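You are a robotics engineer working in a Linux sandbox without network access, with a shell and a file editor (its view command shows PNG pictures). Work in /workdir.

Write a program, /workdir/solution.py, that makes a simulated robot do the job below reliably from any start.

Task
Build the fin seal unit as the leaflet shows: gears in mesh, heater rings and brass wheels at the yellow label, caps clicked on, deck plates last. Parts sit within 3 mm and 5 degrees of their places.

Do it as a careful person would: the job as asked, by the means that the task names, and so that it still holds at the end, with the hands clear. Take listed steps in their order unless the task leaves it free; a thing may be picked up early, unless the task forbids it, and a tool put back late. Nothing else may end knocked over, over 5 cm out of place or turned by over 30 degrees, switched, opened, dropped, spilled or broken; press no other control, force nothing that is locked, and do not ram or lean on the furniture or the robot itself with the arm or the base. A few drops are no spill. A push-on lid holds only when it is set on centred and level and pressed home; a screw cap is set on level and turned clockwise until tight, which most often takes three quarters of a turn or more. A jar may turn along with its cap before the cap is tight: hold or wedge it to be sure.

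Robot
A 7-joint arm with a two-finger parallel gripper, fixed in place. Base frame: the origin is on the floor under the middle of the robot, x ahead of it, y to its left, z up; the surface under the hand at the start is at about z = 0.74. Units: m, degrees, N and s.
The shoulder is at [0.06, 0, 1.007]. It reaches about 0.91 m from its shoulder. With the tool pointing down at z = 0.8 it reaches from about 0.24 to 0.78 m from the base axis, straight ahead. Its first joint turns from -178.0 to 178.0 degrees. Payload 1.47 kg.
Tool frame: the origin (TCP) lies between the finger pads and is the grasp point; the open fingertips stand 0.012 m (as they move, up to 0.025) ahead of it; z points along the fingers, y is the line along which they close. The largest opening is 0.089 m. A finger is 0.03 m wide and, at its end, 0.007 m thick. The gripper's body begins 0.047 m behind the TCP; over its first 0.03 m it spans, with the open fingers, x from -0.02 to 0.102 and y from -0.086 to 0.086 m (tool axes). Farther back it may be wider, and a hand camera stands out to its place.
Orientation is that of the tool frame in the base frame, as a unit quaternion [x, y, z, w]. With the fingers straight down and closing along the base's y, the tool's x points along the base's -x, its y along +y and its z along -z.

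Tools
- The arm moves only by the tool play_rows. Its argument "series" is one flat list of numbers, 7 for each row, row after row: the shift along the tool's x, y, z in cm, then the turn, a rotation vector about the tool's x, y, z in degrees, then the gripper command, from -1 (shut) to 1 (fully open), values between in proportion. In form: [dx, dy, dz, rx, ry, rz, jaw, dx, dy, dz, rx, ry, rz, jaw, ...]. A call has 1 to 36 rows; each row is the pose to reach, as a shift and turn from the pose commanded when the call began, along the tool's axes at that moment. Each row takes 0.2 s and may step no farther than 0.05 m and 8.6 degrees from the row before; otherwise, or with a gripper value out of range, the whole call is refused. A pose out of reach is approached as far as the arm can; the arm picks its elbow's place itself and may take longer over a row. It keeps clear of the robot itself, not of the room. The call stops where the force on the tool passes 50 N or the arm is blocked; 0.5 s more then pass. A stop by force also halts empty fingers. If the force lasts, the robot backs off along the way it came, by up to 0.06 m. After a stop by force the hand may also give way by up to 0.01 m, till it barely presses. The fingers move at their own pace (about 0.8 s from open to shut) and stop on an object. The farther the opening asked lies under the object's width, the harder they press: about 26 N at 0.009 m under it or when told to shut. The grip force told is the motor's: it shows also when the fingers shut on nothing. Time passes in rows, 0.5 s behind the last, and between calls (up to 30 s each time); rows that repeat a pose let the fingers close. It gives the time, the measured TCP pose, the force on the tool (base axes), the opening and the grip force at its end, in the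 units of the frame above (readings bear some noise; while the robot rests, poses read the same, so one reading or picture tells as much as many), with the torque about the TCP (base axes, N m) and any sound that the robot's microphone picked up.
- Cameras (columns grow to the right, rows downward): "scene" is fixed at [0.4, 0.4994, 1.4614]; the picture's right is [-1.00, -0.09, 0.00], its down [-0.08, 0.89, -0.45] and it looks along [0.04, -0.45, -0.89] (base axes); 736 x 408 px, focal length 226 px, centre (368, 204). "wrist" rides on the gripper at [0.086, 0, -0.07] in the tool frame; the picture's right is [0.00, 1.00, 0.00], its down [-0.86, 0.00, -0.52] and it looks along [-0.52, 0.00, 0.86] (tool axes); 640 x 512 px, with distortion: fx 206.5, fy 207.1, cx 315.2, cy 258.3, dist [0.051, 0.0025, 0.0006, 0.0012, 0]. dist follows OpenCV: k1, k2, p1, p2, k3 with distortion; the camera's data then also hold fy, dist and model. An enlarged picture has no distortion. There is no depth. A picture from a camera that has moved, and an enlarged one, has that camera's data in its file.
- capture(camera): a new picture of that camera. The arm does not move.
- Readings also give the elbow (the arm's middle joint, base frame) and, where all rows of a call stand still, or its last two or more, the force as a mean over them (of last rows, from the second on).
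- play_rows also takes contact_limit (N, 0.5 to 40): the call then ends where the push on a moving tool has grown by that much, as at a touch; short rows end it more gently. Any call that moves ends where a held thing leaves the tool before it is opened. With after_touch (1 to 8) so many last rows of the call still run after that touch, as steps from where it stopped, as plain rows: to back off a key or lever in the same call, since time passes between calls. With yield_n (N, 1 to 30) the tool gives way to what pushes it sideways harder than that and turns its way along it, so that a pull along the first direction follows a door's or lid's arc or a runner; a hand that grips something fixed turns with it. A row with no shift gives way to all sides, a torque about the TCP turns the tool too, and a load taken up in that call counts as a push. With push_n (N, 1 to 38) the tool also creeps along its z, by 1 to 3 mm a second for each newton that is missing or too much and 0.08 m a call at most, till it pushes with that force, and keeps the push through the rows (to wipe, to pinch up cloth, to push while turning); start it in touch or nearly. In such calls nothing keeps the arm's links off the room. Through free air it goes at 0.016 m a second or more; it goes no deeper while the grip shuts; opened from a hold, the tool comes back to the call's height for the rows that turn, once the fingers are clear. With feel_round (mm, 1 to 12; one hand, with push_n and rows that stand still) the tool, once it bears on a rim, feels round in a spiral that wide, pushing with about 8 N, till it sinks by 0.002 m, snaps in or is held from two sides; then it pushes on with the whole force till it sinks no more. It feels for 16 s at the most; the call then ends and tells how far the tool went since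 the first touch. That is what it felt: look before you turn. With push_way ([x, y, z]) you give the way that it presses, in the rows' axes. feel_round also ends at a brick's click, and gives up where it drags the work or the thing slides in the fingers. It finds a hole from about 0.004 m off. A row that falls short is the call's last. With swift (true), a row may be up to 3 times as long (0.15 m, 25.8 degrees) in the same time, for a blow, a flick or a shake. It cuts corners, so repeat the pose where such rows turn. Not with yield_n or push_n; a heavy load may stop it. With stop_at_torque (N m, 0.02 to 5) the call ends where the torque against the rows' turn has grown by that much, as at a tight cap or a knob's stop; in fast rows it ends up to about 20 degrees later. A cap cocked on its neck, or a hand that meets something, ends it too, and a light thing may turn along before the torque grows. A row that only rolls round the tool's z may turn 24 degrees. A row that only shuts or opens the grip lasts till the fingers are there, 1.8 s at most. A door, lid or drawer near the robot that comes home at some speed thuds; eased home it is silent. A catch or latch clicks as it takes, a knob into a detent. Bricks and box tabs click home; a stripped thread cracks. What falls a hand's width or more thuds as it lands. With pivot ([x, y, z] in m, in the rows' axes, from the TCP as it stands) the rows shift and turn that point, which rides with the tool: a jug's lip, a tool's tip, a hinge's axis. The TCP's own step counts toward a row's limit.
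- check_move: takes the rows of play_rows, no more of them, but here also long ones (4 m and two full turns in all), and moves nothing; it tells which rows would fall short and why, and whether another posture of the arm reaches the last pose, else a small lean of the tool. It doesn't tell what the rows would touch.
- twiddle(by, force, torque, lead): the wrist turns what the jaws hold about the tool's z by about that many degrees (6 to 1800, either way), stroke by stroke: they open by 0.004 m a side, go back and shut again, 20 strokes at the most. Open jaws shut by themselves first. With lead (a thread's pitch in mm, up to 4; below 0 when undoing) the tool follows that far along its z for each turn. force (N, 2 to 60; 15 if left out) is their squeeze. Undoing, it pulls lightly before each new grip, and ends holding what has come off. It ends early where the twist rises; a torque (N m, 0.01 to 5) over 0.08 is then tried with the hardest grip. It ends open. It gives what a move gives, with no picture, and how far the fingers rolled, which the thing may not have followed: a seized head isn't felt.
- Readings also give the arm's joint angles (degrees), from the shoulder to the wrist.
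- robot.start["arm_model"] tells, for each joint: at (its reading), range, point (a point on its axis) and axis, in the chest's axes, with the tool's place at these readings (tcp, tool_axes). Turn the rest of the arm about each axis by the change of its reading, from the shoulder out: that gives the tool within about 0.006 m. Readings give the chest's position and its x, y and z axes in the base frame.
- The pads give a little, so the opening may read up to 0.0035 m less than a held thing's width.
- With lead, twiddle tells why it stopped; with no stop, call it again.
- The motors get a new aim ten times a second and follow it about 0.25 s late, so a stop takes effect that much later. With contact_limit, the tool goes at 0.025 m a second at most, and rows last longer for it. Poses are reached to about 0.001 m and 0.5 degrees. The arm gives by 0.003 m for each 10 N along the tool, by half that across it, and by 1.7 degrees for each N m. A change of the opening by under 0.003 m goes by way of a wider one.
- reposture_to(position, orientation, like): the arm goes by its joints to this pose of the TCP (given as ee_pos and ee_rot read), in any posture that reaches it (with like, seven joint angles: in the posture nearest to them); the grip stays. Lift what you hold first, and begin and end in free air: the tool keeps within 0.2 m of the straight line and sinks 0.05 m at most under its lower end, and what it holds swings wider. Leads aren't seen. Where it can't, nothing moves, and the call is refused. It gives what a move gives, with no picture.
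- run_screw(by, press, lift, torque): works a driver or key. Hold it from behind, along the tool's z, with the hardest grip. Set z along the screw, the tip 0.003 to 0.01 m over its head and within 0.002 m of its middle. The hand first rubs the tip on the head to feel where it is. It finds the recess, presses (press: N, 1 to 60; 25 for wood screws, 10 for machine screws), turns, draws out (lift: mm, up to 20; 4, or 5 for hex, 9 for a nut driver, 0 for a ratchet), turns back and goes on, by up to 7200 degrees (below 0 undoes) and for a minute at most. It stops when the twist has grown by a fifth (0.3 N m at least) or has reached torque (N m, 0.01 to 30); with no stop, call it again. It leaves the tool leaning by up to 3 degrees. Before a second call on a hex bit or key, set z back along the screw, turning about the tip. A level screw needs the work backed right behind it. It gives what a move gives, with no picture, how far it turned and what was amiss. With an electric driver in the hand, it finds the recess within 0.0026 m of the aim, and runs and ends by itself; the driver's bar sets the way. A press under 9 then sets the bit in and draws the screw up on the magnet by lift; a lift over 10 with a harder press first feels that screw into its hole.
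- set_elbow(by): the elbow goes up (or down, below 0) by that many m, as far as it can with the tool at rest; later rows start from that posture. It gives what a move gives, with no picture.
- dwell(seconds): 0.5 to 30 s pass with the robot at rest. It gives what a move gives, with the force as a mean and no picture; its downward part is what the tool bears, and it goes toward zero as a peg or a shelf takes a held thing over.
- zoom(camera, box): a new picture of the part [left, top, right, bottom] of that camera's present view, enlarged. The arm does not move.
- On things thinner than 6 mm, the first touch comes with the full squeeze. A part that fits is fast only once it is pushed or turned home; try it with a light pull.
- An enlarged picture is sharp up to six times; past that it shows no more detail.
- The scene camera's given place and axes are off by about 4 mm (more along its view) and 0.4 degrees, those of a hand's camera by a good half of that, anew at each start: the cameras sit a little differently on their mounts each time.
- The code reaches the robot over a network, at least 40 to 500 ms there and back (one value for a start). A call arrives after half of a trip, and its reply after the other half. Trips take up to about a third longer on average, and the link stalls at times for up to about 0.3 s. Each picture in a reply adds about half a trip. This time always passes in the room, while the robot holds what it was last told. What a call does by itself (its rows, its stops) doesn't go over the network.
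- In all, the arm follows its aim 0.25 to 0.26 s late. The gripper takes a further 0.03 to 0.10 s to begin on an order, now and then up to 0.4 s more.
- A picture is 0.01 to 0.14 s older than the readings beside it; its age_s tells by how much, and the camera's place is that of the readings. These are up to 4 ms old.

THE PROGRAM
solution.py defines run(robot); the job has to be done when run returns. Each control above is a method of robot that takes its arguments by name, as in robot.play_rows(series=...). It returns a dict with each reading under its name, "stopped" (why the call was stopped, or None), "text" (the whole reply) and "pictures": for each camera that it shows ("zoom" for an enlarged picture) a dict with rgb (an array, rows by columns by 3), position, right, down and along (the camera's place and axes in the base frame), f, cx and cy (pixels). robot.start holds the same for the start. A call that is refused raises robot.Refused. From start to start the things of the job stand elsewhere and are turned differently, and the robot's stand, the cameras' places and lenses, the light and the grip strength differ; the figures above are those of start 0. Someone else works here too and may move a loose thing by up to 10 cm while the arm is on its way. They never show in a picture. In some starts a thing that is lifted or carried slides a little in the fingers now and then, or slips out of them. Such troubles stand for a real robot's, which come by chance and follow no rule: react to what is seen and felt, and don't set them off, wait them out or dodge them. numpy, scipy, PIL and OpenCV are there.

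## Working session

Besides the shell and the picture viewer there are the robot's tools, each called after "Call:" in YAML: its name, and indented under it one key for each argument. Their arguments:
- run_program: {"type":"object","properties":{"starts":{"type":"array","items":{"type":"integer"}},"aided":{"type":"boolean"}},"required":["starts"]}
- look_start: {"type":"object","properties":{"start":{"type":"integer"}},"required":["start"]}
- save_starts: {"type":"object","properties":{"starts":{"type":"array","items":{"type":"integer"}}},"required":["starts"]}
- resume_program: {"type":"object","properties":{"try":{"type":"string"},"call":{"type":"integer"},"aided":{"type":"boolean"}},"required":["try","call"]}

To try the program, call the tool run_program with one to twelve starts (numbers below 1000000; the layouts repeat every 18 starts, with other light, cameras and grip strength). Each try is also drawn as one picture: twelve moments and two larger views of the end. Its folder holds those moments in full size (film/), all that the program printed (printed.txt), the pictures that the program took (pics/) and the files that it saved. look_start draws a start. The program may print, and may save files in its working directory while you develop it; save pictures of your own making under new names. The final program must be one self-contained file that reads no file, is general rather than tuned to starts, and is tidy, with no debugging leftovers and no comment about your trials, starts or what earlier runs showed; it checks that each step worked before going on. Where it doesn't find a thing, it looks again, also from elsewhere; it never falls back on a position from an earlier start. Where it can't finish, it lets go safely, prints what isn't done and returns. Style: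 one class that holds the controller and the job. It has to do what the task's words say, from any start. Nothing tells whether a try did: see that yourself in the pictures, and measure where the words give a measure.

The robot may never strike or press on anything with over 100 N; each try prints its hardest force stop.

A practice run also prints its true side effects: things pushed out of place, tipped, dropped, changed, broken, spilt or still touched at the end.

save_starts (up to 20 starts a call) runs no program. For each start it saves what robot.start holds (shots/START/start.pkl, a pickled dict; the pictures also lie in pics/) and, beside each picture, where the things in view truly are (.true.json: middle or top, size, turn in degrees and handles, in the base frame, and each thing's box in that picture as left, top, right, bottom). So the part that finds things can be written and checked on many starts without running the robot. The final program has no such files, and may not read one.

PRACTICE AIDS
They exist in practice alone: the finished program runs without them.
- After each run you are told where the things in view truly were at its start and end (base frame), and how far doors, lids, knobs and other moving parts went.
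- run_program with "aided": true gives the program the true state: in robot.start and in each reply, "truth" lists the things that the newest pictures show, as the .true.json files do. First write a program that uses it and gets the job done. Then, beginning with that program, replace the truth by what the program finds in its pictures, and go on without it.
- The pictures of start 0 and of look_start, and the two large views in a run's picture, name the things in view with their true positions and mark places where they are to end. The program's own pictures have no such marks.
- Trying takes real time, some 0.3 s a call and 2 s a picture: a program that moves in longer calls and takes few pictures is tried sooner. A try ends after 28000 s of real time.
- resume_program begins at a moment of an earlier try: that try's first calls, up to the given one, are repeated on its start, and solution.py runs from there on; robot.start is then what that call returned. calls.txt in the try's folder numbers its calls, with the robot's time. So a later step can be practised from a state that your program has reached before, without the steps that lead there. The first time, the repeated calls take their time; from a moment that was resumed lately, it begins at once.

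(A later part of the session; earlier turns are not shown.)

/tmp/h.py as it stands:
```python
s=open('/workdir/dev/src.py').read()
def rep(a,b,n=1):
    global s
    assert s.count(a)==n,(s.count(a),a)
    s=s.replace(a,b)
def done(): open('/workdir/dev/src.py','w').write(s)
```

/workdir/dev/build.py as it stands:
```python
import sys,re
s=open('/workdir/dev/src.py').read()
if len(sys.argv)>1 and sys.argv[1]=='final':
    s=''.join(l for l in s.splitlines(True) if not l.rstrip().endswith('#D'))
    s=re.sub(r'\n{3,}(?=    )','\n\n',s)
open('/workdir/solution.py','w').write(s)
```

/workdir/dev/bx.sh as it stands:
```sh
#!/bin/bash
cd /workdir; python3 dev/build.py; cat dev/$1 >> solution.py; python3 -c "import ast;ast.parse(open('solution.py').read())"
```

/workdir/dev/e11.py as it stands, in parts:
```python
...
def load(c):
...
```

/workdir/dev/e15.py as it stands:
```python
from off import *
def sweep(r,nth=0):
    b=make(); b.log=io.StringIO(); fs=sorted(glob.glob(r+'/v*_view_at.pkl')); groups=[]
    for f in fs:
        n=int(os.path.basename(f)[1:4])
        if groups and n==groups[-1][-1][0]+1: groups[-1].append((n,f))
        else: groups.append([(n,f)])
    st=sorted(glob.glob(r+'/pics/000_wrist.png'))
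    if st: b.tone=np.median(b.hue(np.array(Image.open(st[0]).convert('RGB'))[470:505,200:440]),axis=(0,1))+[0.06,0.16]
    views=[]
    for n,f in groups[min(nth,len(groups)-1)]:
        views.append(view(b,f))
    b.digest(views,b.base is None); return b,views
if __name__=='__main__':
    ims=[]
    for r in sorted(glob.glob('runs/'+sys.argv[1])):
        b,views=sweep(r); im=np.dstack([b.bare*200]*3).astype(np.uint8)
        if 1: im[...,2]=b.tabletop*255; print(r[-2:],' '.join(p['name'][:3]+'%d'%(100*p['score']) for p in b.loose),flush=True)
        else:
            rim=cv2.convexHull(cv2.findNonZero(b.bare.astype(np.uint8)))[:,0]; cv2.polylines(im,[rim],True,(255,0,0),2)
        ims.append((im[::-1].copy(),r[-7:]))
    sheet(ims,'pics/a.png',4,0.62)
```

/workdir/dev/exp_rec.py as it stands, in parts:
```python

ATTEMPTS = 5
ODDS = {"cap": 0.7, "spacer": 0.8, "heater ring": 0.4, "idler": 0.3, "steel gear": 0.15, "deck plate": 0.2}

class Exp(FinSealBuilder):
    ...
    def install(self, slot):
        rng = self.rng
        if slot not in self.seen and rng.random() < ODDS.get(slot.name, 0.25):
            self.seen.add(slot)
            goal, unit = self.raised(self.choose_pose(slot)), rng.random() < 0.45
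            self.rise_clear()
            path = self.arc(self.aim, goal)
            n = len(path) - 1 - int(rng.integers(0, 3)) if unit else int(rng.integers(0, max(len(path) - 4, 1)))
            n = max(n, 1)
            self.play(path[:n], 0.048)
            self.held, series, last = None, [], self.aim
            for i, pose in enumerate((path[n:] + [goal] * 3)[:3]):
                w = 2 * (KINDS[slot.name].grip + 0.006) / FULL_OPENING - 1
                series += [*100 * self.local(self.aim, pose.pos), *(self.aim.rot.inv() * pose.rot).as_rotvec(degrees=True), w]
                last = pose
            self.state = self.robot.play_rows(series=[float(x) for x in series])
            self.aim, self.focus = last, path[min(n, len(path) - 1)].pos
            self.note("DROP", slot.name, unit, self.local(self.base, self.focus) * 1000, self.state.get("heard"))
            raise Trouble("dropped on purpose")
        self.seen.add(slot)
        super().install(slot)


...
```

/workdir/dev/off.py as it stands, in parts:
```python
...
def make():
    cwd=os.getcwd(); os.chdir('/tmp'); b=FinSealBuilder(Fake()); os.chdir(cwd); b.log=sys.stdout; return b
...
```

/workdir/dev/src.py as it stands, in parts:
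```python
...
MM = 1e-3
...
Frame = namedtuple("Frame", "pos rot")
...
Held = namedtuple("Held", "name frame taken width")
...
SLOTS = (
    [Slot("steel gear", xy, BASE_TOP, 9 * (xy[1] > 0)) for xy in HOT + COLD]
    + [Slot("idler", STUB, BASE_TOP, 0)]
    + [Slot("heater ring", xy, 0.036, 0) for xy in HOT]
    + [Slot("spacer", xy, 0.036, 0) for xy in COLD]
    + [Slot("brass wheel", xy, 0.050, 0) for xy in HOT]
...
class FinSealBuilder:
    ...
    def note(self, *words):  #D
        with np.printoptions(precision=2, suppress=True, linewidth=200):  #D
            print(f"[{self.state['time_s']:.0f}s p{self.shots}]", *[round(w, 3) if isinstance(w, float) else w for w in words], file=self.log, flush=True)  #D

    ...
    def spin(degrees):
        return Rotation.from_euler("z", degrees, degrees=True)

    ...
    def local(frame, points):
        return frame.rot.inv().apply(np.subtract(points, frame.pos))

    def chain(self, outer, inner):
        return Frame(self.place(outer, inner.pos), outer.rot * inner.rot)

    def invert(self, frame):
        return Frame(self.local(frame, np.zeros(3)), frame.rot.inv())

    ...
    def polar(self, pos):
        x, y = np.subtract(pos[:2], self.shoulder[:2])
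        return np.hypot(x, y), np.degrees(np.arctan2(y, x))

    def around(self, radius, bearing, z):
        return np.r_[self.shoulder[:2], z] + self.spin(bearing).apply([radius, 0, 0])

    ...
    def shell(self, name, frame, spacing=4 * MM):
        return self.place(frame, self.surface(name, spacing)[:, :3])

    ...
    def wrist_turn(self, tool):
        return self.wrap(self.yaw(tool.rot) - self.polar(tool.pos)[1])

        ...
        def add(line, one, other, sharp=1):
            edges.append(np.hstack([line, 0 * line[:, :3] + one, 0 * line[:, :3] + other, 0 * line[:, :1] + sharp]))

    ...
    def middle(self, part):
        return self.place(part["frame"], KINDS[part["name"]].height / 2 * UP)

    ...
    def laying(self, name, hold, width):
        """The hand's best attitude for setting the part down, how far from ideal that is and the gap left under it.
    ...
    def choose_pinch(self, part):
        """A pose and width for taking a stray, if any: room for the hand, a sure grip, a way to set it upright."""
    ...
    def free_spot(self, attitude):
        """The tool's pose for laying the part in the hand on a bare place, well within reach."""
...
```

```bash
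cd /workdir && cat dev/e18.py; grep -n "pinch\|put down" runs/018_start101[2467]/log.txt | cut -c1-200 | head -70
```

```text
from e15 import *
# usage: run firstview name  -> hunts in 4 saved views and plans
r='runs/'+sys.argv[1]; name=sys.argv[3].replace('_',' '); b,_=sweep(r); 
for k0 in map(int,sys.argv[2].split(',')):
    vs=[view(b,glob.glob(f'{r}/v{k:03d}_*')[0]) for k in range(k0,k0+4)]
    gone=[s.name for s in b.done]; b.loose=[p for p in b.loose if p['name']!=name and p['name'] not in gone]
    c=np.mean([v['position'] for v in vs],0); b.log=sys.stdout; t=time.time(); b.weigh(vs,name); found=b.any_lying(vs,name,c,.16); print(time.time()-t)
    for p in found:
        if not p['stray']: continue
        print(b.local(b.base,b.middle(p))*1000, b.base.rot.inv().apply(p['frame'].rot.apply(UP)))
        t=time.time(); pin=b.choose_pinch(p); print('pinch',pin is not None,time.time()-t)
        def stop(*a): raise Trouble('stub')
        b.reach_in=stop
        try: b.nudge(p)
        except Trouble as e: print(e,time.time()-t)
        b.failures=[]
runs/018_start1012/log.txt:139:[337s p52] put down [ 411.91 -534.4   737.07] lean 0.0 left [ 0.37  0.53 -0.5 ] [-48.0, 38.9, -8.0, 102.9, -15.5, 22.3, 46.6]
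runs/018_start1012/log.txt:152:[390s p63] pinch 455 24.463 room 3.5 width 0.035 turn 44.437 x,y up [20.  0.] lean after 10.965
runs/018_start1012/log.txt:156:[424s p64] put down [ 420.5  -528.93  741.93] lean 9.035 left [ 0.18 -0.85  1.58] [-74.6, 44.7, 27.0, 120.1, 26.9, -31.2, -36.4]
runs/018_start1012/log.txt:182:[475s p72] put down [ 416.62 -579.56  737.67] lean 0.0 left [-0.07 -0.44  0.09] [-69.6, 45.7, 11.4, 91.5, 6.3, 26.6, -39.4]
runs/018_start1012/log.txt:273:[687s p102] put down [ 406.26 -563.59  737.68] lean 0.0 left [ 1.32 -0.82  0.11] [-42.8, 45.0, -20.6, 93.7, 46.8, 33.1, -64.8]
runs/018_start1012/log.txt:379:[909s p135] pinch 487 -111.437 room 3.5 width 0.022 turn -157.642 x,y up [-10.     1.56] lean after 126.56
runs/018_start1012/log.txt:383:[950s p136] put down [ 395.54 -513.73  755.06] lean 121.56 left [0.05 0.78 1.29] [-88.5, 37.7, 30.0, 114.2, -160.1, 18.7, 142.9]
runs/018_start1012/log.txt:387:[971s p141] pinch 515 -88.493 room 3.5 width 0.022 turn 45.418 x,y up [-0.  0.] lean after 113.911
runs/018_start1012/log.txt:391:[1004s p142] put down [ 408.83 -529.75  754.78] lean 113.911 left [0.77 0.06 1.65] [-105.2, 82.6, 61.4, 121.2, 6.9, -64.3, -69.0]
runs/018_start1012/log.txt:397:[1032s p147] pinch 497 -87.4 room 3.5 width 0.022 turn 71.681 x,y up [0. 0.] lean after 112.825
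runs/018_start1012/log.txt:401:[1063s p148] put down [ 415.87 -524.4   754.42] lean 112.825 left [-0.38 -0.18  1.49] [-92.3, 66.9, 44.3, 121.9, 5.7, -62.4, -44.9]
runs/018_start1012/log.txt:407:[1093s p153] pinch 407 -87.438 room 3.5 width 0.022 turn 70.4 x,y up [0. 0.] lean after 112.862
runs/018_start1012/log.txt:411:[1125s p154] put down [ 423.42 -519.2   754.19] lean 112.862 left [0.69 0.6  1.54] [-92.3, 67.4, 45.1, 122.0, 5.6, -62.5, -45.8]
runs/018_start1012/log.txt:417:[1153s p159] pinch 494 -88.787 room 3.5 width 0.022 turn 139.526 x,y up [0. 0.] lean after 114.205
runs/018_start1012/log.txt:423:[1196s p160] put down [ 415.44 -548.63  754.92] lean 114.205 left [-0.26  0.07  2.24] [-108.8, 95.0, 72.0, 116.3, 8.3, -63.6, -86.3]
runs/018_start1012/log.txt:429:[1226s p165] pinch 420 -88.089 room 3.5 width 0.022 turn 72.385 x,y up [0. 0.] lean after 113.509
runs/018_start1012/log.txt:433:[1257s p166] put down [ 408.08 -576.66  754.47] lean 113.509 left [-0.32  0.05  2.16] [-88.8, 65.5, 38.9, 113.4, 6.7, -56.2, -39.9]
runs/018_start1012/log.txt:439:[1284s p171] pinch 404 -88.292 room 3.5 width 0.022 turn 40.142 x,y up [0. 0.] lean after 113.712
runs/018_start1012/log.txt:443:[1320s p172] put down [ 412.25 -573.73  754.32] lean 113.712 left [-0.76  0.25  1.44] [-99.8, 77.8, 56.1, 112.6, 8.6, -58.5, -61.9]
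runs/018_start1012/log.txt:449:[1347s p177] pinch 185 16.072 room 3.5 width 0.022 turn -4.065 x,y up [0. 0.] lean after 20.44
runs/018_start1012/log.txt:453:[1382s p178] put down [ 413.57 -577.    743.44] lean 25.44 left [0.07 0.53 1.18] [-72.0, 55.0, 17.5, 114.0, 5.7, -48.2, -17.6]
runs/018_start1012/log.txt:467:[1438s p185] put down [533.4   81.9  737.37] lean 0.0 left [ 0.64 -0.24 -0.2 ] [-34.0, 22.9, 37.9, 140.4, -11.3, 5.7, -28.9]
runs/018_start1012/log.txt:508:[1513s p194] put down [ 387.84 -503.96  737.53] lean 0.0 left [ 1.4  -0.5  -0.05] [-75.8, 42.7, 23.5, 131.8, 13.6, -43.8, -22.8]
runs/018_start1012/log.txt:559:[1637s p208] put down [708.   208.97 737.67] lean 0.0 left [1.01 0.26 0.1 ] [-6.5, 49.0, 27.1, 92.1, -24.8, 26.0, -8.1]
runs/018_start1012/log.txt:575:[1694s p219] pinch 448 -88.576 room 3.5 width 0.022 turn 91.262 x,y up [0.   1.18] lean after 113.817
runs/018_start1012/log.txt:579:[1727s p220] put down [637.89 133.65 754.73] lean 113.817 left [-0.54 -0.27  2.05] [-24.4, 64.3, 42.0, 130.2, 3.2, -68.2, -41.1]
runs/018_start1012/log.txt:585:[1755s p225] pinch 204 14.074 room 3.5 width 0.022 turn 0.332 x,y up [-10.   0.] lean after 20.242
runs/018_start1012/log.txt:591:[1791s p226] put down [660.53 146.22 742.71] lean 15.242 left [0.03 0.27 2.49] [1.3, 49.8, 14.6, 127.5, 3.8, -56.3, -12.9]
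runs/018_start1014/log.txt:91:[217s p34] put down [534.96 399.44 739.5 ] lean 0.0 left [0.47 0.1  0.29] [58.3, 35.9, -17.6, 108.6, -3.3, 20.2, 38.1]
runs/018_start1014/log.txt:123:[321s p55] pinch 413 25.399 room 3.5 width 0.035 turn 23.567 x,y up [10.  0.] lean after 10.401
runs/018_start1014/log.txt:129:[360s p56] put down [ 477.7  -513.41  741.73] lean 10.401 left [ 0.29 -0.23 -0.47] [-54.1, 54.1, 5.7, 68.4, -7.5, 62.6, -19.8]
runs/018_start1014/log.txt:157:[442s p68] put down [ 490.93 -528.52  739.22] lean 0.0 left [-0.32 -2.37  0.02] [-44.0, 45.6, -6.3, 90.5, -13.8, 27.6, 44.3]
runs/018_start1014/log.txt:190:[535s p84] pinch 1761 0.693 room 2.101 width 0.022 turn 102.683 x,y up [0.   2.12] lean after 0.0
runs/018_start1014/log.txt:194:[577s p85] put down [665.09 263.2  739.  ] lean 0.0 left [-0.2  -0.44 -0.19] [4.6, 54.8, 29.5, 74.3, -28.2, 58.2, -87.9]
runs/018_start1014/log.txt:253:[726s p112] pinch 1007 -24.5 room 3.5 width 0.013 turn 29.176 x,y up [30.    0.36] lean after 60.0
runs/018_start1014/log.txt:257:[762s p113] put down [682.16 279.6  765.84] lean 60.0 left [ 0.81  0.48 -0.66] [1.8, 59.3, 20.4, 62.2, 13.1, 66.0, -16.1]
runs/018_start1014/log.txt:289:[863s p133] pinch 664 -16.058 room 3.5 width 0.049 turn 10.817 x,y up [  8.74 -28.97] lean after 33.556
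runs/018_start1014/log.txt:293:[899s p134] put down [681.45 274.78 751.45] lean 33.556 left [-1.46  0.52 -1.04] [11.3, 62.1, 4.2, 57.4, 28.0, 69.0, 67.4]
runs/018_start1014/log.txt:352:[1047s p160] pinch 583 28.225 room 3.5 width 0.049 turn -157.119 x,y up [-10.   0.] lean after 8.02
runs/018_start1014/log.txt:356:[1084s p161] put down [ 701.09 -231.33  742.1 ] lean 8.02 left [-0.51 -0.41 -0.52] [-8.1, 62.1, -21.7, 57.3, 18.6, 68.2, 149.6]
runs/018_start1014/log.txt:390:[1172s p175] put down [ 615.44 -232.52  739.  ] lean 0.0 left [ 1.85 -0.95 -0.2 ] [-21.7, 32.0, 0.7, 123.6, 10.3, -5.6, -8.9]
runs/018_start1014/log.txt:457:[1330s p202] pinch 1766 15.433 room 3.5 width 0.022 turn 114.986 x,y up [0. 0.] lean after 1.891
runs/018_start1014/log.txt:461:[1364s p203] put down [629.89 246.05 739.84] lean 1.891 left [0.38 0.47 0.3 ] [12.7, 44.6, 12.5, 86.7, -5.2, 51.8, -113.2]
runs/018_start1016/log.txt:149:[432s p64] pinch 1619 -124.353 room 0.002 width 0.035 turn -108.745 x,y up [19.91  5.37] lean after 20.528
runs/018_start1016/log.txt:153:[478s p65] put down [ 557.56 -366.95  744.66] lean 15.528 left [1.51 1.71 0.7 ] [-32.7, 31.9, -2.8, 120.0, 7.7, 3.2, -5.6]
runs/018_start1016/log.txt:181:[566s p77] put down [651.14 336.92 739.66] lean 0.0 left [-0.03  1.29  0.4 ] [13.9, 46.3, 16.6, 91.7, -0.9, 26.5, -34.7]
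runs/018_start1016/log.txt:194:[624s p88] pinch 1699 7.79 room 2.958 width 0.022 turn 82.81 x,y up [-9.99  1.9 ] lean after 5.508
runs/018_start1016/log.txt:198:[658s p89] put down [495.77 200.3  740.87] lean 5.508 left [-0.36  0.26  0.58] [4.0, 23.7, 23.1, 124.4, -24.3, 36.8, -61.9]
runs/018_start1016/log.txt:260:[816s p115] pinch 552 29.792 room 3.5 width 0.049 turn -71.941 x,y up [-0.  0.] lean after 10.208
runs/018_start1016/log.txt:264:[854s p116] put down [ 564.57 -391.95  743.85] lean 15.208 left [-0.64 -0.03 -1.81] [-17.0, 48.4, -24.5, 86.2, 11.4, 46.2, 68.7]
runs/018_start1016/log.txt:352:[1059s p143] put down [654.3  332.02 739.05] lean 0.0 left [ 1.33 -0.43 -0.2 ] [13.6, 46.5, 16.6, 91.3, -1.1, 26.7, -34.9]
runs/018_start1016/log.txt:366:[1119s p154] pinch 136 0.303 room 3.5 width 0.022 turn -47.793 x,y up [  0.   -14.99] lean after 23.458
runs/018_start1016/log.txt:370:[1160s p155] put down [523.21 232.89 744.4 ] lean 23.458 left [1.21 0.79 0.76] [80.4, 76.3, -52.9, 144.0, 0.7, -78.8, 59.3]
runs/018_start1016/log.txt:425:[1292s p172] put down [ 606.77 -402.72  739.06] lean 0.0 left [ 0.97  2.72 -0.2 ] [-17.6, 46.7, -20.1, 91.9, 6.4, 26.8, 31.4]
runs/018_start1016/log.txt:464:[1393s p188] pinch 136 -4.181 room 2.207 width 0.012 turn -85.227 x,y up [10.  0.] lean after 0.0
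runs/018_start1016/log.txt:468:[1450s p189] put down [572.55 435.92 738.97] lean 0.0 left [-0.9  -0.77 -0.24] [42.7, 57.8, 1.8, 60.8, -13.0, 61.7, 94.8]
runs/018_start1016/log.txt:582:[1866s p239] pinch 64 23.314 room 3.5 width 0.012 turn -1.518 x,y up [ 0.  18.6] lean after 0.134
runs/018_start1017/log.txt:67:[300s p45] pinch 1511 -100.161 room 2.801 width 0.054 turn 66.668 x,y up [20.   -0.39] lean after 118.528
runs/018_start1017/log.txt:71:[341s p46] put down [567.93 386.43 763.87] lean 123.528 left [-1.8   0.85 -1.78] [18.9, 53.0, 10.2, 74.6, 29.2, 64.0, 62.4]
runs/018_start1017/log.txt:73:[360s p51] pinch 1600 -49.09 room 3.5 width 0.054 turn -164.556 x,y up [-30.    -0.71] lean after 84.589
runs/018_start1017/log.txt:77:[412s p52] put down [504.23 506.05 766.81] lean 84.589 left [ 0.95 -1.93  0.64] [13.9, 48.0, 35.6, 110.1, -174.9, 36.0, 148.7]
runs/018_start1017/log.txt:83:[446s p57] pinch 823 -48.525 room 3.5 width 0.054 turn -156.902 x,y up [-30.     0.26] lean after 84.025
runs/018_start1017/log.txt:87:[491s p58] put down [528.24 490.52 767.01] lean 84.025 left [0.8  1.62 1.4 ] [89.4, 56.7, -39.1, 97.6, -78.4, 28.8, 142.3]
runs/018_start1017/log.txt:93:[522s p63] pinch 907 -48.837 room 3.5 width 0.054 turn -108.693 x,y up [-30.    -0.38] lean after 84.337
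runs/018_start1017/log.txt:99:[570s p64] put down [572.01 442.79 766.96] lean 84.337 left [-0.11  1.5   0.88] [104.1, 78.7, -64.7, 104.6, -21.1, 7.3, 109.3]
runs/018_start1017/log.txt:105:[602s p69] pinch 805 -48.189 room 3.5 width 0.054 turn 162.769 x,y up [-30.    -0.35] lean after 83.688
runs/018_start1017/log.txt:109:[644s p70] put down [586.95 422.11 766.57] lean 83.688 left [-2.2   0.71  0.97] [110.1, 99.6, -71.5, 101.3, 54.9, 14.5, 53.1]
runs/018_start1017/log.txt:115:[678s p75] pinch 1124 -49.031 room 3.5 width 0.054 turn -160.878 x,y up [-30.   0.] lean after 84.531
runs/018_start1017/log.txt:119:[728s p76] put down [505.3  507.44 767.03] lean 84.531 left [ 1.7  -0.4   0.95] [15.2, 47.1, 34.2, 110.2, -175.2, 35.6, 150.4]
runs/018_start1017/log.txt:125:[762s p81] pinch 635 -48.329 room 3.5 width 0.054 turn -101.688 x,y up [-30.   0.] lean after 83.829
```

```bash
cd /workdir && cat > dev/e22.py <<'EOF'
from off import *
b=make(); d=pickle.load(open('/workdir/pics/lay00.pkl','rb'))
b.base=Frame(*d['base']); b.loose=[]; b.leaflet=d['leaflet']; b.bare=d['bare'].astype(np.uint8); b.log=io.StringIO()
rng=np.random.default_rng(1)
for name,lean in (('cap',180),('cap',90),('steel gear',180),('steel gear',90),('idler',180),('idler',144),('spacer',90),('brass wheel',90),('heater ring',90),('deck plate',163),('deck plate',-90)):
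  for r in (0.4,0.55,0.72):
    rot=b.spin(rng.uniform(0,360))*Rotation.from_euler('x',-lean if name=='deck plate' and lean==163 else lean,degrees=True)
    pts=b.shell(name,Frame(np.zeros(3),rot)); fr=Frame(b.around(r,b.polar(b.base.pos)[1]+45,b.table)-np.r_[pts.mean(0)[:2],pts[:,2].min()],rot)
    p=dict(name=name,frame=fr,score=1,stray=True); b.loose=[p]; t=time.time(); pin=b.choose_pinch(p); t1=time.time()-t
    if pin is None: print(name,lean,r,'NO PINCH %.0fs'%t1); continue
    tool,w=pin; hold=b.chain(b.invert(tool),fr); b.held=Held(name,hold,hold,w); b.loose=[]; b.aim=tool
    att,miss,gap=b.laying(name,hold,w); t=time.time()
    try: g=b.free_spot(att); s='spot r %.2f turn %.0f'%(b.polar(g.pos)[0],b.wrist_turn(g))
    except Trouble as e: s=str(e)
    f=lambda r:np.round(np.degrees(np.arcsin(r.as_matrix()[2,:2])))
    print(name,lean,r,'w %.0f'%(w*1000),'turn %.0f'%b.wrist_turn(tool),f(tool.rot),'->',f(att),'lean %.0f gap %.1f'%(b.lean(att*hold.rot),gap*1000),s,'%.0fs %.0fs'%(t1,time.time()-t)); b.held=None
EOF
timeout 570 python3 dev/e22.py
```

```text
cap 180 0.4 w 22 turn -51 [-20.  -0.] -> [65.  0.] lean 95 gap 3.3 spot r 0.56 turn -92 1s 1s
cap 180 0.55 w 22 turn 105 [-20.   0.] -> [65.  0.] lean 95 gap 3.3 spot r 0.60 turn 92 1s 1s
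cap 180 0.72 w 22 turn -154 [-20.   0.] -> [65.  0.] lean 95 gap 3.3 spot r 0.64 turn -92 1s 1s
cap 90 0.4 w 22 turn -164 [0. 0.] -> [65.  0.] lean 25 gap 0.0 spot r 0.58 turn -91 0s 1s
cap 90 0.55 w 22 turn -33 [-10.   0.] -> [65.  0.] lean 15 gap 0.5 spot r 0.58 turn -91 0s 1s
cap 90 0.72 w 22 turn 6 [10.  0.] -> [65.  0.] lean 35 gap 0.0 spot r 0.64 turn 91 0s 1s
steel gear 180 0.4 w 54 turn 92 [-30.   0.] -> [60.  0.] lean 90 gap 0.0 spot r 0.58 turn 92 2s 1s
steel gear 180 0.55 w 54 turn 16 [-30.   0.] -> [60.  0.] lean 90 gap 0.0 spot r 0.60 turn 92 2s 1s
steel gear 180 0.72 w 54 turn 127 [-30.   0.] -> [60.  0.] lean 90 gap 0.0 spot r 0.66 turn 92 1s 1s
steel gear 90 0.4 w 54 turn -135 [-10.   0.] -> [65.  0.] lean 15 gap 0.0 spot r 0.60 turn -91 2s 1s
steel gear 90 0.55 w 54 turn 124 [-10.   0.] -> [65.  0.] lean 15 gap 0.0 spot r 0.58 turn 91 2s 1s
steel gear 90 0.72 w 54 turn 47 [-10.  15.] -> [65.  0.] lean 15 gap 0.0 spot r 0.64 turn 91 1s 1s
idler 180 0.4 w 44 turn -12 [-30.   0.] -> [60.  0.] lean 90 gap 0.0 spot r 0.58 turn -92 2s 1s
idler 180 0.55 w 44 turn 107 [-30.   0.] -> [60.  0.] lean 90 gap 0.0 spot r 0.58 turn 92 2s 1s
idler 180 0.72 w 44 turn -126 [-30.   0.] -> [60.  0.] lean 90 gap 0.0 spot r 0.66 turn -91 2s 1s
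idler 144 0.4 w 44 turn 17 [-30.   0.] -> [65.  0.] lean 49 gap 0.0 spot r 0.58 turn 92 1s 1s
idler 144 0.55 w 44 turn -97 [-30.   0.] -> [65.  0.] lean 49 gap 0.0 spot r 0.58 turn -92 2s 1s
idler 144 0.72 w 44 turn -13 [ 0. -9.] -> [55.  0.] lean 90 gap 0.0 spot r 0.66 turn -91 1s 1s
spacer 90 0.4 w 22 turn 106 [-10.  -0.] -> [65.  0.] lean 165 gap 0.2 spot r 0.56 turn 91 0s 1s
spacer 90 0.55 w 22 turn 127 [-10.  -0.] -> [65.  0.] lean 165 gap 0.2 spot r 0.58 turn 91 0s 1s
spacer 90 0.72 w 22 turn 123 [-10.   0.] -> [65.  0.] lean 15 gap 0.2 spot r 0.64 turn 91 0s 1s
brass wheel 90 0.4 w 49 turn -44 [-30.   0.] -> [50.  0.] lean 10 gap 0.1 spot r 0.58 turn -91 1s 1s
brass wheel 90 0.55 w 49 turn 28 [-30.   0.] -> [50.  0.] lean 10 gap 0.1 spot r 0.66 turn 50 1s 1s
brass wheel 90 0.72 w 49 turn -152 [-30.   0.] -> [50.  0.] lean 10 gap 0.1 spot r 0.68 turn -91 0s 1s
heater ring 90 0.4 w 35 turn 19 [-20.  -0.] -> [65.  0.] lean 175 gap 0.8 spot r 0.58 turn 91 1s 1s
heater ring 90 0.55 w 35 turn 113 [-20.   0.] -> [65.  0.] lean 5 gap 0.8 spot r 0.58 turn 91 1s 1s
heater ring 90 0.72 w 35 turn -130 [-20.  -0.] -> [65.  0.] lean 175 gap 0.8 spot r 0.64 turn -91 0s 1s
deck plate 163 0.4 w 50 turn 41 [-29. -17.] -> [60.  0.] lean 90 gap 0.0 spot r 0.56 turn 51 1s 2s
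deck plate 163 0.55 w 50 turn 2 [-19. -17.] -> [65.  0.] lean 95 gap 0.0 spot r 0.59 turn -92 0s 2s
deck plate 163 0.72 w 50 turn 111 [-29.  17.] -> [60.  0.] lean 90 gap 0.0 spot r 0.65 turn 92 1s 2s
deck plate -90 0.4 w 5 turn 129 [-0. -0.] -> [  0. -30.] lean 60 gap 0.0 spot r 0.66 turn -49 1s 1s
deck plate -90 0.55 w 5 turn -14 [0. 0.] -> [  0. -30.] lean 60 gap 0.0 spot r 0.66 turn -49 0s 1s
deck plate -90 0.72 w 5 turn -12 [10.  0.] -> [ 0. 30.] lean 60 gap 0.0 spot r 0.65 turn 48 0s 1s
```

```bash
cd /workdir && cat /tmp/h.py - > /tmp/p4.py <<'EOF'
rep('''        miss = np.where(lean < tipping - 10, lean, 90 + 4 * abs(lean - 90)) + 6 * gap / MM + 1000 * (gap > 6 * MM)
''','''        miss = np.where(lean < tipping - 10, lean, 90 + 4 * abs(lean - 90)) + 6 * gap / MM + 1000 * (gap > 6 * MM)
        miss += 1000 * (name == "deck plate") * (abs(ups @ hold.rot.apply([1, 0, 0])) > 0.1)
''')
rep('''                off_middle = np.linalg.norm(self.local(tool, self.middle(part))[0]) * (name == "deck plate")
''','''                off_middle = abs(self.local(tool, self.middle(part))[0]) * (name == "deck plate")
''')
done()
EOF
python3 /tmp/p4.py && python3 - <<'EOF'
s=open('/workdir/dev/exp_rec.py').read()
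s=s.replace('ATTEMPTS = 5\n','').replace('"steel gear": 0.15','"steel gear": 0.25')
s=s.replace('''        self.seen.add(slot)
        super().install(slot)
''','''        self.seen.add(slot)
        super().install(slot)
        if slot == SLOTS[13] and self.clicked:
            self.note("TEST latched")
            self.try_cap(slot)

    def press(self, reach):
        if len(self.done) == 14 and "soft" not in self.seen:
            return
        super().press(reach)

    def try_cap(self, slot):
        if len(self.done) == 14:
            self.seen.add("soft")
        super().try_cap(slot)
''')
open('/workdir/dev/exp_rec.py','w').write(s)
EOF
dev/bx.sh exp_rec.py
```

```text
(no output)
```

Call:
run_program:
  starts: [1018,1019,1020,1021,1023,1025]
  aided: true

```text
start 1018: the program ran to its end; ended at 1713 s after 875 calls; force stops 0; side effects: none; picture: runs/020_start1018/film.png
truly, at the start (base frame, m): fin seal base middle [0.639, -0.012, 0.783], turned 82.0 degrees; steel gear middle [0.416, 0.196, 0.749], turned 106.0 degrees; plain spacer middle [0.386, 0.274, 0.747], turned 20.0 degrees; green pulling wheel middle [0.406, -0.27, 0.746], turned -47.0 degrees; steel gear middle [0.462, 0.408, 0.749], turned -105.0 degrees; plain spacer middle [0.501, 0.245, 0.747], turned -143.0 degrees; green pulling wheel middle [0.527, -0.197, 0.746], turned -79.0 degrees; steel gear middle [0.571, 0.195, 0.749], turned 66.0 degrees; heater ring middle [0.386, -0.422, 0.747], turned -122.0 degrees; brass sealing wheel middle [0.458, -0.357, 0.746], turned 72.0 degrees; steel gear middle [0.599, 0.35, 0.749], turned 30.0 degrees; heater ring middle [0.533, -0.398, 0.747], turned -73.0 degrees; brass sealing wheel middle [0.607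, -0.358, 0.746], turned -22.0 degrees; nylon idler gear middle [0.648, 0.169, 0.749], turned 91.0 degrees; deck plate middle [0.383, -0.007, 0.75], turned -94.0 degrees; deck plate middle [0.49, -0.009, 0.75], turned -92.0 degrees
truly, at the end (base frame, m): fin seal base middle [0.639, -0.012, 0.783], turned 82.0 degrees; steel gear middle [0.67, 0.029, 0.766], turned 10.0 degrees; green pulling wheel middle [0.607, -0.052, 0.796], turned 50.0 degrees; steel gear middle [0.657, -0.06, 0.766], turned -116.0 degrees; green pulling wheel middle [0.657, -0.059, 0.796], turned -62.0 degrees; steel gear middle [0.621, 0.037, 0.766], turned 37.0 degrees; brass sealing wheel middle [0.67, 0.029, 0.796], turned 161.0 degrees; steel gear middle [0.608, -0.053, 0.766], turned 54.0 degrees; brass sealing wheel middle [0.62, 0.037, 0.796], turned 76.0 degrees; nylon idler gear middle [0.614, -0.008, 0.766], turned 81.0 degrees; deck plate middle [0.383, -0.007, 0.75], turned -94.0 degrees; deck plate middle [0.49, -0.009, 0.75], turned -92.0 degrees; shaft cap middle [0.738, 0.061, 0.747], turned 18.0 degrees; shaft cap middle [0.657, -0.06, 0.81], turned 126.0 degrees; shaft cap middle [0.67, 0.029, 0.81], turned -54.0 degrees; shaft cap middle [0.62, 0.037, 0.81], turned -131.0 degrees
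Attempt 1: dropped on purpose.
Attempt 1: the steel gear does not lie as it was seen.
Attempt 1: dropped on purpose.
Attempt 1: dropped on purpose.
Attempt 1: dropped on purpose.
Attempt 1: dropped on purpose.
Attempt 2: the fingers cannot get at the cap.
Attempt 3: the fingers cannot get at the cap.
Attempt 4: the fingers cannot get at the cap.
Attempt 5: the fingers cannot get at the cap.
Attempt 6: the fingers cannot get at the cap.
Attempt 7: the fingers cannot get at the cap.
Attempt 1: the fingers cannot get at the cap.
Attempt 2: the fingers cannot get at the cap.
Attempt 3: the fingers cannot get at the cap.
Attempt 4: the fingers cannot get at the cap.
Attempt 5: the fingers cannot get at the cap.
Attempt 6: the fingers cannot get at the cap.
Attempt 7: the fingers cannot get at the cap.
Attempt 8: the fingers cannot get at the cap.
Attempt 9: the fingers cannot get at the cap.
Attempt 10: the fingers cannot get at the cap.
Not fitted: cap, deck plate, deck plate

start 1019: the program ran to its end; ended at 1499 s after 758 calls; force stops 0; side effects: none; picture: runs/020_start1019/film.png
truly, at the start (base frame, m): fin seal base middle [0.622, -0.109, 0.783], turned -92.0 degrees; steel gear middle [0.382, 0.099, 0.749], turned -29.0 degrees; plain spacer middle [0.422, 0.239, 0.747], turned 28.0 degrees; green pulling wheel middle [0.461, -0.291, 0.746], turned -19.0 degrees; steel gear middle [0.335, 0.218, 0.749], turned -50.0 degrees; plain spacer middle [0.766, 0.226, 0.747], turned -6.0 degrees; green pulling wheel middle [0.53, -0.288, 0.746], turned -92.0 degrees; steel gear middle [0.558, 0.076, 0.749], turned -79.0 degrees; heater ring middle [0.421, -0.524, 0.747], turned -89.0 degrees; brass sealing wheel middle [0.375, -0.346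, 0.746], turned -39.0 degrees; steel gear middle [0.557, 0.182, 0.749], turned -72.0 degrees; heater ring middle [0.549, -0.472, 0.747], turned 81.0 degrees; brass sealing wheel middle [0.466, -0.376, 0.746], turned 49.0 degrees; nylon idler gear middle [0.709, 0.147, 0.749], turned -155.0 degrees; deck plate middle [0.399, -0.114, 0.75], turned -91.0 degrees; deck plate middle [0.475, -0.081, 0.75], turned -88.0 degrees
truly, at the end (base frame, m): fin seal base middle [0.622, -0.109, 0.783], turned -92.0 degrees; steel gear middle [0.595, -0.153, 0.766], turned 88.0 degrees; green pulling wheel middle [0.613, -0.109, 0.781], turned -93.0 degrees; steel gear middle [0.648, -0.065, 0.766], turned -138.0 degrees; plain spacer middle [0.649, -0.065, 0.783], turned 15.0 degrees; green pulling wheel middle [0.598, -0.063, 0.796], turned -101.0 degrees; steel gear middle [0.599, -0.063, 0.766], turned 106.0 degrees; heater ring middle [0.645, -0.155, 0.783], turned -92.0 degrees; brass sealing wheel middle [0.645, -0.155, 0.796], turned -74.0 degrees; steel gear middle [0.645, -0.155, 0.766], turned -137.0 degrees; heater ring middle [0.595, -0.153, 0.783], turned 125.0 degrees; brass sealing wheel middle [0.595, -0.153, 0.796], turned -14.0 degrees; nylon idler gear middle [0.647, -0.11, 0.766], turned -158.0 degrees; deck plate middle [0.399, -0.114, 0.75], turned -91.0 degrees; deck plate middle [0.475, -0.081, 0.75], turned -88.0 degrees; shaft cap middle [0.714, 0.224, 0.747], turned 80.0 degrees
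Attempt 1: dropped on purpose.
Attempt 2: the steel gear is not between the fingers.
Attempt 1: dropped on purpose.
Attempt 1: dropped on purpose.
Attempt 1: dropped on purpose.
Attempt 1: the brass wheel sits badly in the fingers.
Attempt 1: dropped on purpose.
Attempt 2: the green wheel is caught.
Attempt 3: the green wheel is caught.
Attempt 4: the green wheel is caught.
Attempt 5: the green wheel is caught.
Attempt 6: the green wheel is caught.
Attempt 7: the green wheel is caught.
Attempt 8: the green wheel is caught.
Attempt 9: the green wheel is caught.
Attempt 10: the green wheel is caught.
Not fitted: green wheel, cap, cap, cap, cap, deck plate, deck plate

start 1020: the program ran to its end; ended at 1656 s after 938 calls; force stops 0; side effects: none; picture: runs/020_start1020/film.png
truly, at the start (base frame, m): fin seal base middle [0.699, -0.207, 0.783], turned 88.0 degrees; steel gear middle [0.464, 0.052, 0.749], turned -38.0 degrees; plain spacer middle [0.69, 0.171, 0.747], turned -162.0 degrees; green pulling wheel middle [0.433, -0.337, 0.746], turned -16.0 degrees; steel gear middle [0.462, 0.207, 0.749], turned 108.0 degrees; plain spacer middle [0.51, 0.314, 0.747], turned 116.0 degrees; green pulling wheel middle [0.58, -0.35, 0.746], turned -90.0 degrees; steel gear middle [0.693, -0.014, 0.749], turned -157.0 degrees; heater ring middle [0.522, -0.61, 0.747], turned 143.0 degrees; brass sealing wheel middle [0.503, -0.471, 0.746], turned -157.0 degrees; steel gear middle [0.581, 0.09, 0.749], turned -92.0 degrees; heater ring middle [0.573, -0.419, 0.747], turned 73.0 degrees; brass sealing wheel middle [0.507, -0.332, 0.746], turned -82.0 degrees; nylon idler gear middle [0.653, 0.111, 0.749], turned -103.0 degrees; deck plate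 middle [0.427, -0.148, 0.75], turned -88.0 degrees; deck plate middle [0.54, -0.157, 0.75], turned -97.0 degrees
truly, at the end (base frame, m): fin seal base middle [0.699, -0.207, 0.783], turned 88.0 degrees; steel gear middle [0.675, -0.161, 0.766], turned -84.0 degrees; green pulling wheel middle [0.672, -0.251, 0.796], turned -4.0 degrees; green pulling wheel middle [0.722, -0.253, 0.796], turned 55.0 degrees; heater ring middle [0.675, -0.161, 0.783], turned -170.0 degrees; brass sealing wheel middle [0.675, -0.161, 0.796], turned 172.0 degrees; steel gear middle [0.672, -0.251, 0.766], turned -138.0 degrees; brass sealing wheel middle [0.725, -0.163, 0.796], turned -82.0 degrees; nylon idler gear middle [0.673, -0.206, 0.766], turned -47.0 degrees; deck plate middle [0.726, -0.207, 0.83], turned -92.0 degrees; deck plate middle [0.671, -0.206, 0.83], turned 88.0 degrees
Attempt 1: dropped on purpose.
Attempt 1: dropped on purpose.
Attempt 1: dropped on purpose.
Attempt 1: dropped on purpose.
Attempt 1: dropped on purpose.
Attempt 2: the fingers cannot get at the spacer.
Attempt 3: the fingers cannot get at the spacer.
Attempt 1: dropped on purpose.
Attempt 1: dropped on purpose.
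Attempt 1: dropped on purpose.
Attempt 1: dropped on purpose.
Attempt 1: dropped on purpose.
Attempt 1: dropped on purpose.
Attempt 1: dropped on purpose.
The fin seal unit is built.

start 1021: the program ran to its end; ended at 1859 s after 915 calls; force stops 0; side effects: none; picture: runs/020_start1021/film.png
truly, at the start (base frame, m): fin seal base middle [0.696, -0.074, 0.783], turned -94.0 degrees; steel gear middle [0.506, 0.173, 0.749], turned 46.0 degrees; plain spacer middle [0.69, 0.217, 0.747], turned 171.0 degrees; green pulling wheel middle [0.505, -0.226, 0.746], turned 109.0 degrees; steel gear middle [0.471, 0.302, 0.749], turned -105.0 degrees; plain spacer middle [0.572, 0.455, 0.747], turned -84.0 degrees; green pulling wheel middle [0.642, -0.282, 0.746], turned -107.0 degrees; steel gear middle [0.62, 0.172, 0.749], turned -93.0 degrees; heater ring middle [0.569, -0.529, 0.747], turned -38.0 degrees; brass sealing wheel middle [0.519, -0.412, 0.746], turned -127.0 degrees; steel gear middle [0.606, 0.299, 0.749], turned 146.0 degrees; heater ring middle [0.684, -0.443, 0.747], turned 162.0 degrees; brass sealing wheel middle [0.61, -0.369, 0.746], turned -68.0 degrees; nylon idler gear middle [0.677, 0.106, 0.749], turned -180.0 degrees; deck plate middle [0.491, -0.011, 0.75], turned -95.0 degrees; deck plate middle [0.576, -0.05, 0.75], turned -90.0 degrees
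truly, at the end (base frame, m): fin seal base middle [0.696, -0.074, 0.783], turned -94.0 degrees; steel gear middle [0.668, -0.118, 0.766], turned 158.0 degrees; green pulling wheel middle [0.724, -0.03, 0.796], turned -161.0 degrees; steel gear middle [0.674, -0.027, 0.766], turned -93.0 degrees; green pulling wheel middle [0.674, -0.027, 0.796], turned -40.0 degrees; steel gear middle [0.724, -0.031, 0.766], turned 149.0 degrees; heater ring middle [0.668, -0.118, 0.783], turned -19.0 degrees; brass sealing wheel middle [0.668, -0.117, 0.796], turned -140.0 degrees; steel gear middle [0.718, -0.12, 0.766], turned 78.0 degrees; brass sealing wheel middle [0.718, -0.121, 0.796], turned -105.0 degrees; nylon idler gear middle [0.721, -0.075, 0.766], turned 131.0 degrees; deck plate middle [0.668, -0.072, 0.83], turned 87.0 degrees; deck plate middle [0.724, -0.075, 0.83], turned -94.0 degrees; shaft cap middle [0.723, -0.031, 0.81], turned 21.0 degrees
Attempt 1: the steel gear does not lie as it was seen.
Attempt 2: dropped on purpose.
Attempt 1: dropped on purpose.
Attempt 1: dropped on purpose.
Attempt 1: dropped on purpose.
Attempt 1: dropped on purpose.
Attempt 1: dropped on purpose.
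Attempt 1: dropped on purpose.
Attempt 1: dropped on purpose.
Attempt 1: dropped on purpose.
The fin seal unit is built.

start 1023: the program ran to its end; ended at 2108 s after 799 calls; force stops 0; side effects: none; picture: runs/020_start1023/film.png
truly, at the start (base frame, m): fin seal base middle [0.613, -0.035, 0.783], turned -94.0 degrees; steel gear middle [0.419, 0.159, 0.749], turned -6.0 degrees; plain spacer middle [0.786, 0.305, 0.747], turned 60.0 degrees; green pulling wheel middle [0.493, -0.338, 0.746], turned 162.0 degrees; steel gear middle [0.411, 0.312, 0.749], turned -6.0 degrees; plain spacer middle [0.369, 0.239, 0.747], turned 36.0 degrees; green pulling wheel middle [0.579, -0.244, 0.746], turned -22.0 degrees; steel gear middle [0.517, 0.152, 0.749], turned -81.0 degrees; heater ring middle [0.575, -0.39, 0.747], turned -34.0 degrees; brass sealing wheel middle [0.402, -0.351, 0.746], turned -93.0 degrees; steel gear middle [0.549, 0.263, 0.749], turned 4.0 degrees; heater ring middle [0.698, -0.48, 0.747], turned 119.0 degrees; brass sealing wheel middle [0.654, -0.396, 0.746], turned -68.0 degrees; nylon idler gear middle [0.768, 0.123, 0.749], turned 24.0 degrees; deck plate middle [0.385, -0.015, 0.75], turned -94.0 degrees; deck plate middle [0.473, -0.066, 0.75], turned -91.0 degrees
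truly, at the end (base frame, m): fin seal base middle [0.613, -0.035, 0.783], turned -94.0 degrees; steel gear middle [0.585, -0.078, 0.766], turned 124.0 degrees; plain spacer middle [0.523, 0.189, 0.747], turned 45.0 degrees; green pulling wheel middle [0.493, -0.338, 0.746], turned 162.0 degrees; plain spacer middle [0.592, 0.012, 0.783], turned -59.0 degrees; green pulling wheel middle [0.579, -0.244, 0.746], turned -22.0 degrees; steel gear middle [0.642, 0.008, 0.766], turned -121.0 degrees; heater ring middle [0.585, -0.078, 0.783], turned 0.0 degrees; brass sealing wheel middle [0.402, -0.351, 0.746], turned -93.0 degrees; steel gear middle [0.592, 0.011, 0.766], turned 13.0 degrees; brass sealing wheel middle [0.654, -0.396, 0.746], turned -68.0 degrees; nylon idler gear middle [0.639, -0.037, 0.766], turned -5.0 degrees; deck plate middle [0.385, -0.015, 0.75], turned -94.0 degrees; deck plate middle [0.473, -0.066, 0.75], turned -91.0 degrees; shaft cap middle [0.614, 0.24, 0.747], turned -121.0 degrees; shaft cap middle [0.526, 0.395, 0.747], turned 104.0 degrees
Attempt 1: the steel gear slipped out of the fingers.
Attempt 1: dropped on purpose.
Attempt 1: dropped on purpose.
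Attempt 2: the spacer does not go home.
Attempt 3: the spacer is not between the fingers.
Attempt 4: the spacer is not between the fingers.
Attempt 5: the fingers cannot get at the spacer.
Attempt 6: the fingers cannot get at the spacer.
Attempt 7: the spacer is not where it was seen.
Attempt 8: the spacer is not between the fingers.
Attempt 9: the spacer is not where it was seen.
Attempt 10: the spacer does not go home.
Not fitted: spacer, spacer, brass wheel, brass wheel, green wheel, green wheel, cap, cap, cap, cap, deck plate, deck plate

start 1025: the program ran to its end; ended at 1867 s after 887 calls; force stops 0; side effects: none; picture: runs/020_start1025/film.png
truly, at the start (base frame, m): fin seal base middle [0.671, -0.163, 0.783], turned -94.0 degrees; steel gear middle [0.41, 0.114, 0.749], turned 147.0 degrees; plain spacer middle [0.647, 0.275, 0.747], turned -92.0 degrees; green pulling wheel middle [0.417, -0.253, 0.746], turned 90.0 degrees; steel gear middle [0.445, 0.244, 0.749], turned 6.0 degrees; plain spacer middle [0.375, 0.257, 0.747], turned 70.0 degrees; green pulling wheel middle [0.529, -0.283, 0.746], turned -23.0 degrees; steel gear middle [0.59, 0.057, 0.749], turned -103.0 degrees; heater ring middle [0.503, -0.514, 0.747], turned 20.0 degrees; brass sealing wheel middle [0.396, -0.41, 0.746], turned -29.0 degrees; steel gear middle [0.538, 0.198, 0.749], turned -120.0 degrees; heater ring middle [0.644, -0.544, 0.747], turned -155.0 degrees; brass sealing wheel middle [0.549, -0.384, 0.746], turned 46.0 degrees; nylon idler gear middle [0.71, 0.082, 0.749], turned -109.0 degrees; deck plate middle [0.379, -0.083, 0.75], turned -88.0 degrees; deck plate middle [0.508, -0.093, 0.75], turned -91.0 degrees
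truly, at the end (base frame, m): fin seal base middle [0.671, -0.163, 0.783], turned -94.0 degrees; steel gear middle [0.642, -0.207, 0.766], turned 71.0 degrees; green pulling wheel middle [0.698, -0.12, 0.796], turned 51.0 degrees; steel gear middle [0.649, -0.117, 0.766], turned -166.0 degrees; green pulling wheel middle [0.648, -0.117, 0.796], turned -44.0 degrees; steel gear middle [0.693, -0.21, 0.766], turned -67.0 degrees; heater ring middle [0.643, -0.206, 0.783], turned 63.0 degrees; brass sealing wheel middle [0.693, -0.21, 0.796], turned -50.0 degrees; steel gear middle [0.698, -0.12, 0.766], turned 149.0 degrees; heater ring middle [0.693, -0.21, 0.783], turned -179.0 degrees; brass sealing wheel middle [0.642, -0.207, 0.796], turned -18.0 degrees; nylon idler gear middle [0.695, -0.165, 0.766], turned -116.0 degrees; deck plate middle [0.379, -0.083, 0.75], turned -88.0 degrees; deck plate middle [0.508, -0.093, 0.75], turned -91.0 degrees; shaft cap middle [0.648, -0.117, 0.81], turned 43.0 degrees; shaft cap middle [0.655, -0.17, 0.768], turned -28.0 degrees
Attempt 1: the steel gear slipped out of the fingers.
Attempt 1: the steel gear slipped out of the fingers.
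Attempt 2: the steel gear slipped out of the fingers.
Attempt 1: dropped on purpose.
Attempt 1: dropped on purpose.
Attempt 1: the brass wheel sits badly in the fingers.
Attempt 1: dropped on purpose.
Attempt 2: the fingers cannot get at the cap.
Attempt 3: the fingers cannot get at the cap.
Attempt 4: the fingers cannot get at the cap.
Attempt 1: the cap is not seen on its seat.
Attempt 1: the fingers cannot get at the cap.
Attempt 2: the fingers cannot get at the cap.
Attempt 3: the fingers cannot get at the cap.
Attempt 4: the fingers cannot get at the cap.
Attempt 5: the fingers cannot get at the cap.
Attempt 6: the fingers cannot get at the cap.
Attempt 7: the fingers cannot get at the cap.
Attempt 8: the fingers cannot get at the cap.
Attempt 9: the fingers cannot get at the cap.
Attempt 10: the fingers cannot get at the cap.
Not fitted: cap, deck plate, deck plate
```

```bash
cd /workdir && for r in 1018 1019 1023 1025 1020; do echo "### $r"; grep -n "DROP\|TROUBLE\|nudge\|TEST\|pull" runs/020_start$r/log.txt | cut -d: -f2- | cut -c1-130 | awk '{k=$0; sub(/^\[[^]]*\] /,"",k); if (k!=p) print; p=k}' | head -32; done
```

```text
### 1018
[149s p23] DROP steel gear False [178.62   4.05 140.04] thud
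[149s p23] TROUBLE dropped on purpose
[209s p34] TROUBLE the steel gear does not lie as it was seen
[431s p65] DROP heater ring False [-286.97    9.88  140.  ] thud
[431s p65] TROUBLE dropped on purpose
[531s p81] DROP spacer False [ 92.32  70.63 140.  ] thud
[531s p81] TROUBLE dropped on purpose
[714s p112] DROP cap False [-99.32 -32.15 140.  ] thud
[714s p112] TROUBLE dropped on purpose
[831s p131] TEST latched
[838s p132]   pull [ 45.11 -24.95  89.96] [1.1, -0.3, -1.6]
[838s p132]   pull [ 45.11 -24.95  89.96] [5.8, -0.3, -6.6]
[913s p142] DROP cap True [ 27.43 -27.05 140.  ] None
[913s p142] TROUBLE dropped on purpose
[944s p150] nudge 30.236 [105.22  -6.65  49.89] -90.0 0.03 [  0. -50.   0.]
[984s p156] TROUBLE the fingers cannot get at the cap
### 1019
[148s p25] DROP steel gear False [-121.31  -47.49  140.  ] None
[148s p25] TROUBLE dropped on purpose
[202s p34] TROUBLE the steel gear is not between the fingers
[417s p65] DROP heater ring False [293.27 -34.62 140.  ] thud
[417s p65] TROUBLE dropped on purpose
[514s p81] DROP spacer False [-297.82 -162.43  140.  ] thud
[514s p81] TROUBLE dropped on purpose
[624s p95] DROP spacer False [-226.01   30.42  140.  ] thud
[624s p95] TROUBLE dropped on purpose
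[717s p109] TROUBLE the brass wheel sits badly in the fingers
[874s p135] DROP green wheel True [-45.38  26.77 140.  ] None
[874s p135] TROUBLE dropped on purpose
[904s p143] nudge 25.277 [-23.36  48.94  61.15] 285.0 0.0 [ 12.94 -48.3    0.  ]
[960s p150] TROUBLE the green wheel is caught
[1102s p176] nudge 40.608 [  0.68 -35.61  50.44] 180.0 0.089 [  0. -50.   0.]
[1155s p183] TROUBLE the green wheel is caught
[1308s p209] nudge 41.69 [  0.5  -24.17  59.37] 180.0 0.06 [  0. -50.   0.]
[1376s p216] TROUBLE the green wheel is caught
### 1023
[172s p24] TROUBLE the steel gear slipped out of the fingers
[315s p43] DROP idler True [-29.76  38.22 140.  ] None
[315s p43] TROUBLE dropped on purpose
[569s p73] DROP spacer True [-76.41 -43.68 140.  ] None
[569s p73] TROUBLE dropped on purpose
[935s p128] TROUBLE the spacer does not go home
[1158s p172] TROUBLE the spacer is not between the fingers
[1320s p189] TROUBLE the fingers cannot get at the spacer
[1463s p205] TROUBLE the spacer is not where it was seen
[1555s p214] TROUBLE the spacer is not between the fingers
[1608s p222] TROUBLE the spacer is not where it was seen
[2087s p275] TROUBLE the spacer does not go home
### 1025
[124s p19] TROUBLE the steel gear slipped out of the fingers
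[496s p71] DROP heater ring False [189.07 -27.33 140.  ] thud
[496s p71] TROUBLE dropped on purpose
[584s p82] DROP spacer True [-114.48  -45.17  140.  ] thud
[584s p82] TROUBLE dropped on purpose
[713s p101] TROUBLE the brass wheel sits badly in the fingers
[921s p133] DROP cap True [ 45.07 -25.29 140.  ] None
[921s p133] TROUBLE dropped on purpose
[959s p141] TROUBLE the fingers cannot get at the cap
[1165s p171] TEST latched
[1173s p172]   pull [ 44.82 -24.93  92.38] [1.5, -0.5, -2.2]
[1174s p172]   pull [ 44.82 -24.93  92.38] [1.7, -0.1, -7.1]
[1308s p190] TROUBLE the cap is not seen on its seat
[1346s p198] TROUBLE the fingers cannot get at the cap
### 1020
[159s p24] DROP steel gear False [227.71  65.77 140.  ] None
[159s p24] TROUBLE dropped on purpose
[258s p40] DROP idler False [214.45  28.7  140.  ] thud
[258s p40] TROUBLE dropped on purpose
[333s p51] DROP heater ring True [  8.26 -13.49 140.  ] None
[333s p51] TROUBLE dropped on purpose
[495s p72] DROP heater ring True [ 12.43  29.41 140.  ] None
[495s p72] TROUBLE dropped on purpose
[628s p93] DROP spacer True [ 29.86 -31.19 140.  ] None
[628s p93] TROUBLE dropped on purpose
[658s p101] TROUBLE the fingers cannot get at the spacer
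[836s p126] DROP spacer True [ -6.07  19.05 140.  ] None
[836s p126] TROUBLE dropped on purpose
[1009s p153] DROP green wheel True [-66.6    6.81 140.  ] None
[1009s p153] TROUBLE dropped on purpose
[1118s p170] DROP green wheel False [-114.91  160.05  140.  ] thud
[1118s p170] TROUBLE dropped on purpose
[1204s p182] DROP cap True [ 75.22 -29.76 140.  ] None
[1204s p182] TROUBLE dropped on purpose
[1321s p201] TEST latched
[1328s p202]   pull [ 45.14 -24.38  91.7 ] [-4.1, -0.1, -1.0]
[1329s p202]   pull [ 45.14 -24.38  91.7 ] [-3.7, 1.3, -2.8]
[1354s p204] DROP cap False [-117.99   33.65  140.  ] thud
[1354s p204] TROUBLE dropped on purpose
[1456s p218] DROP cap False [269.9   33.78 140.  ] thud
[1456s p218] TROUBLE dropped on purpose
[1550s p232] DROP cap True [-114.76   50.95  140.  ] None
[1550s p232] TROUBLE dropped on purpose
```

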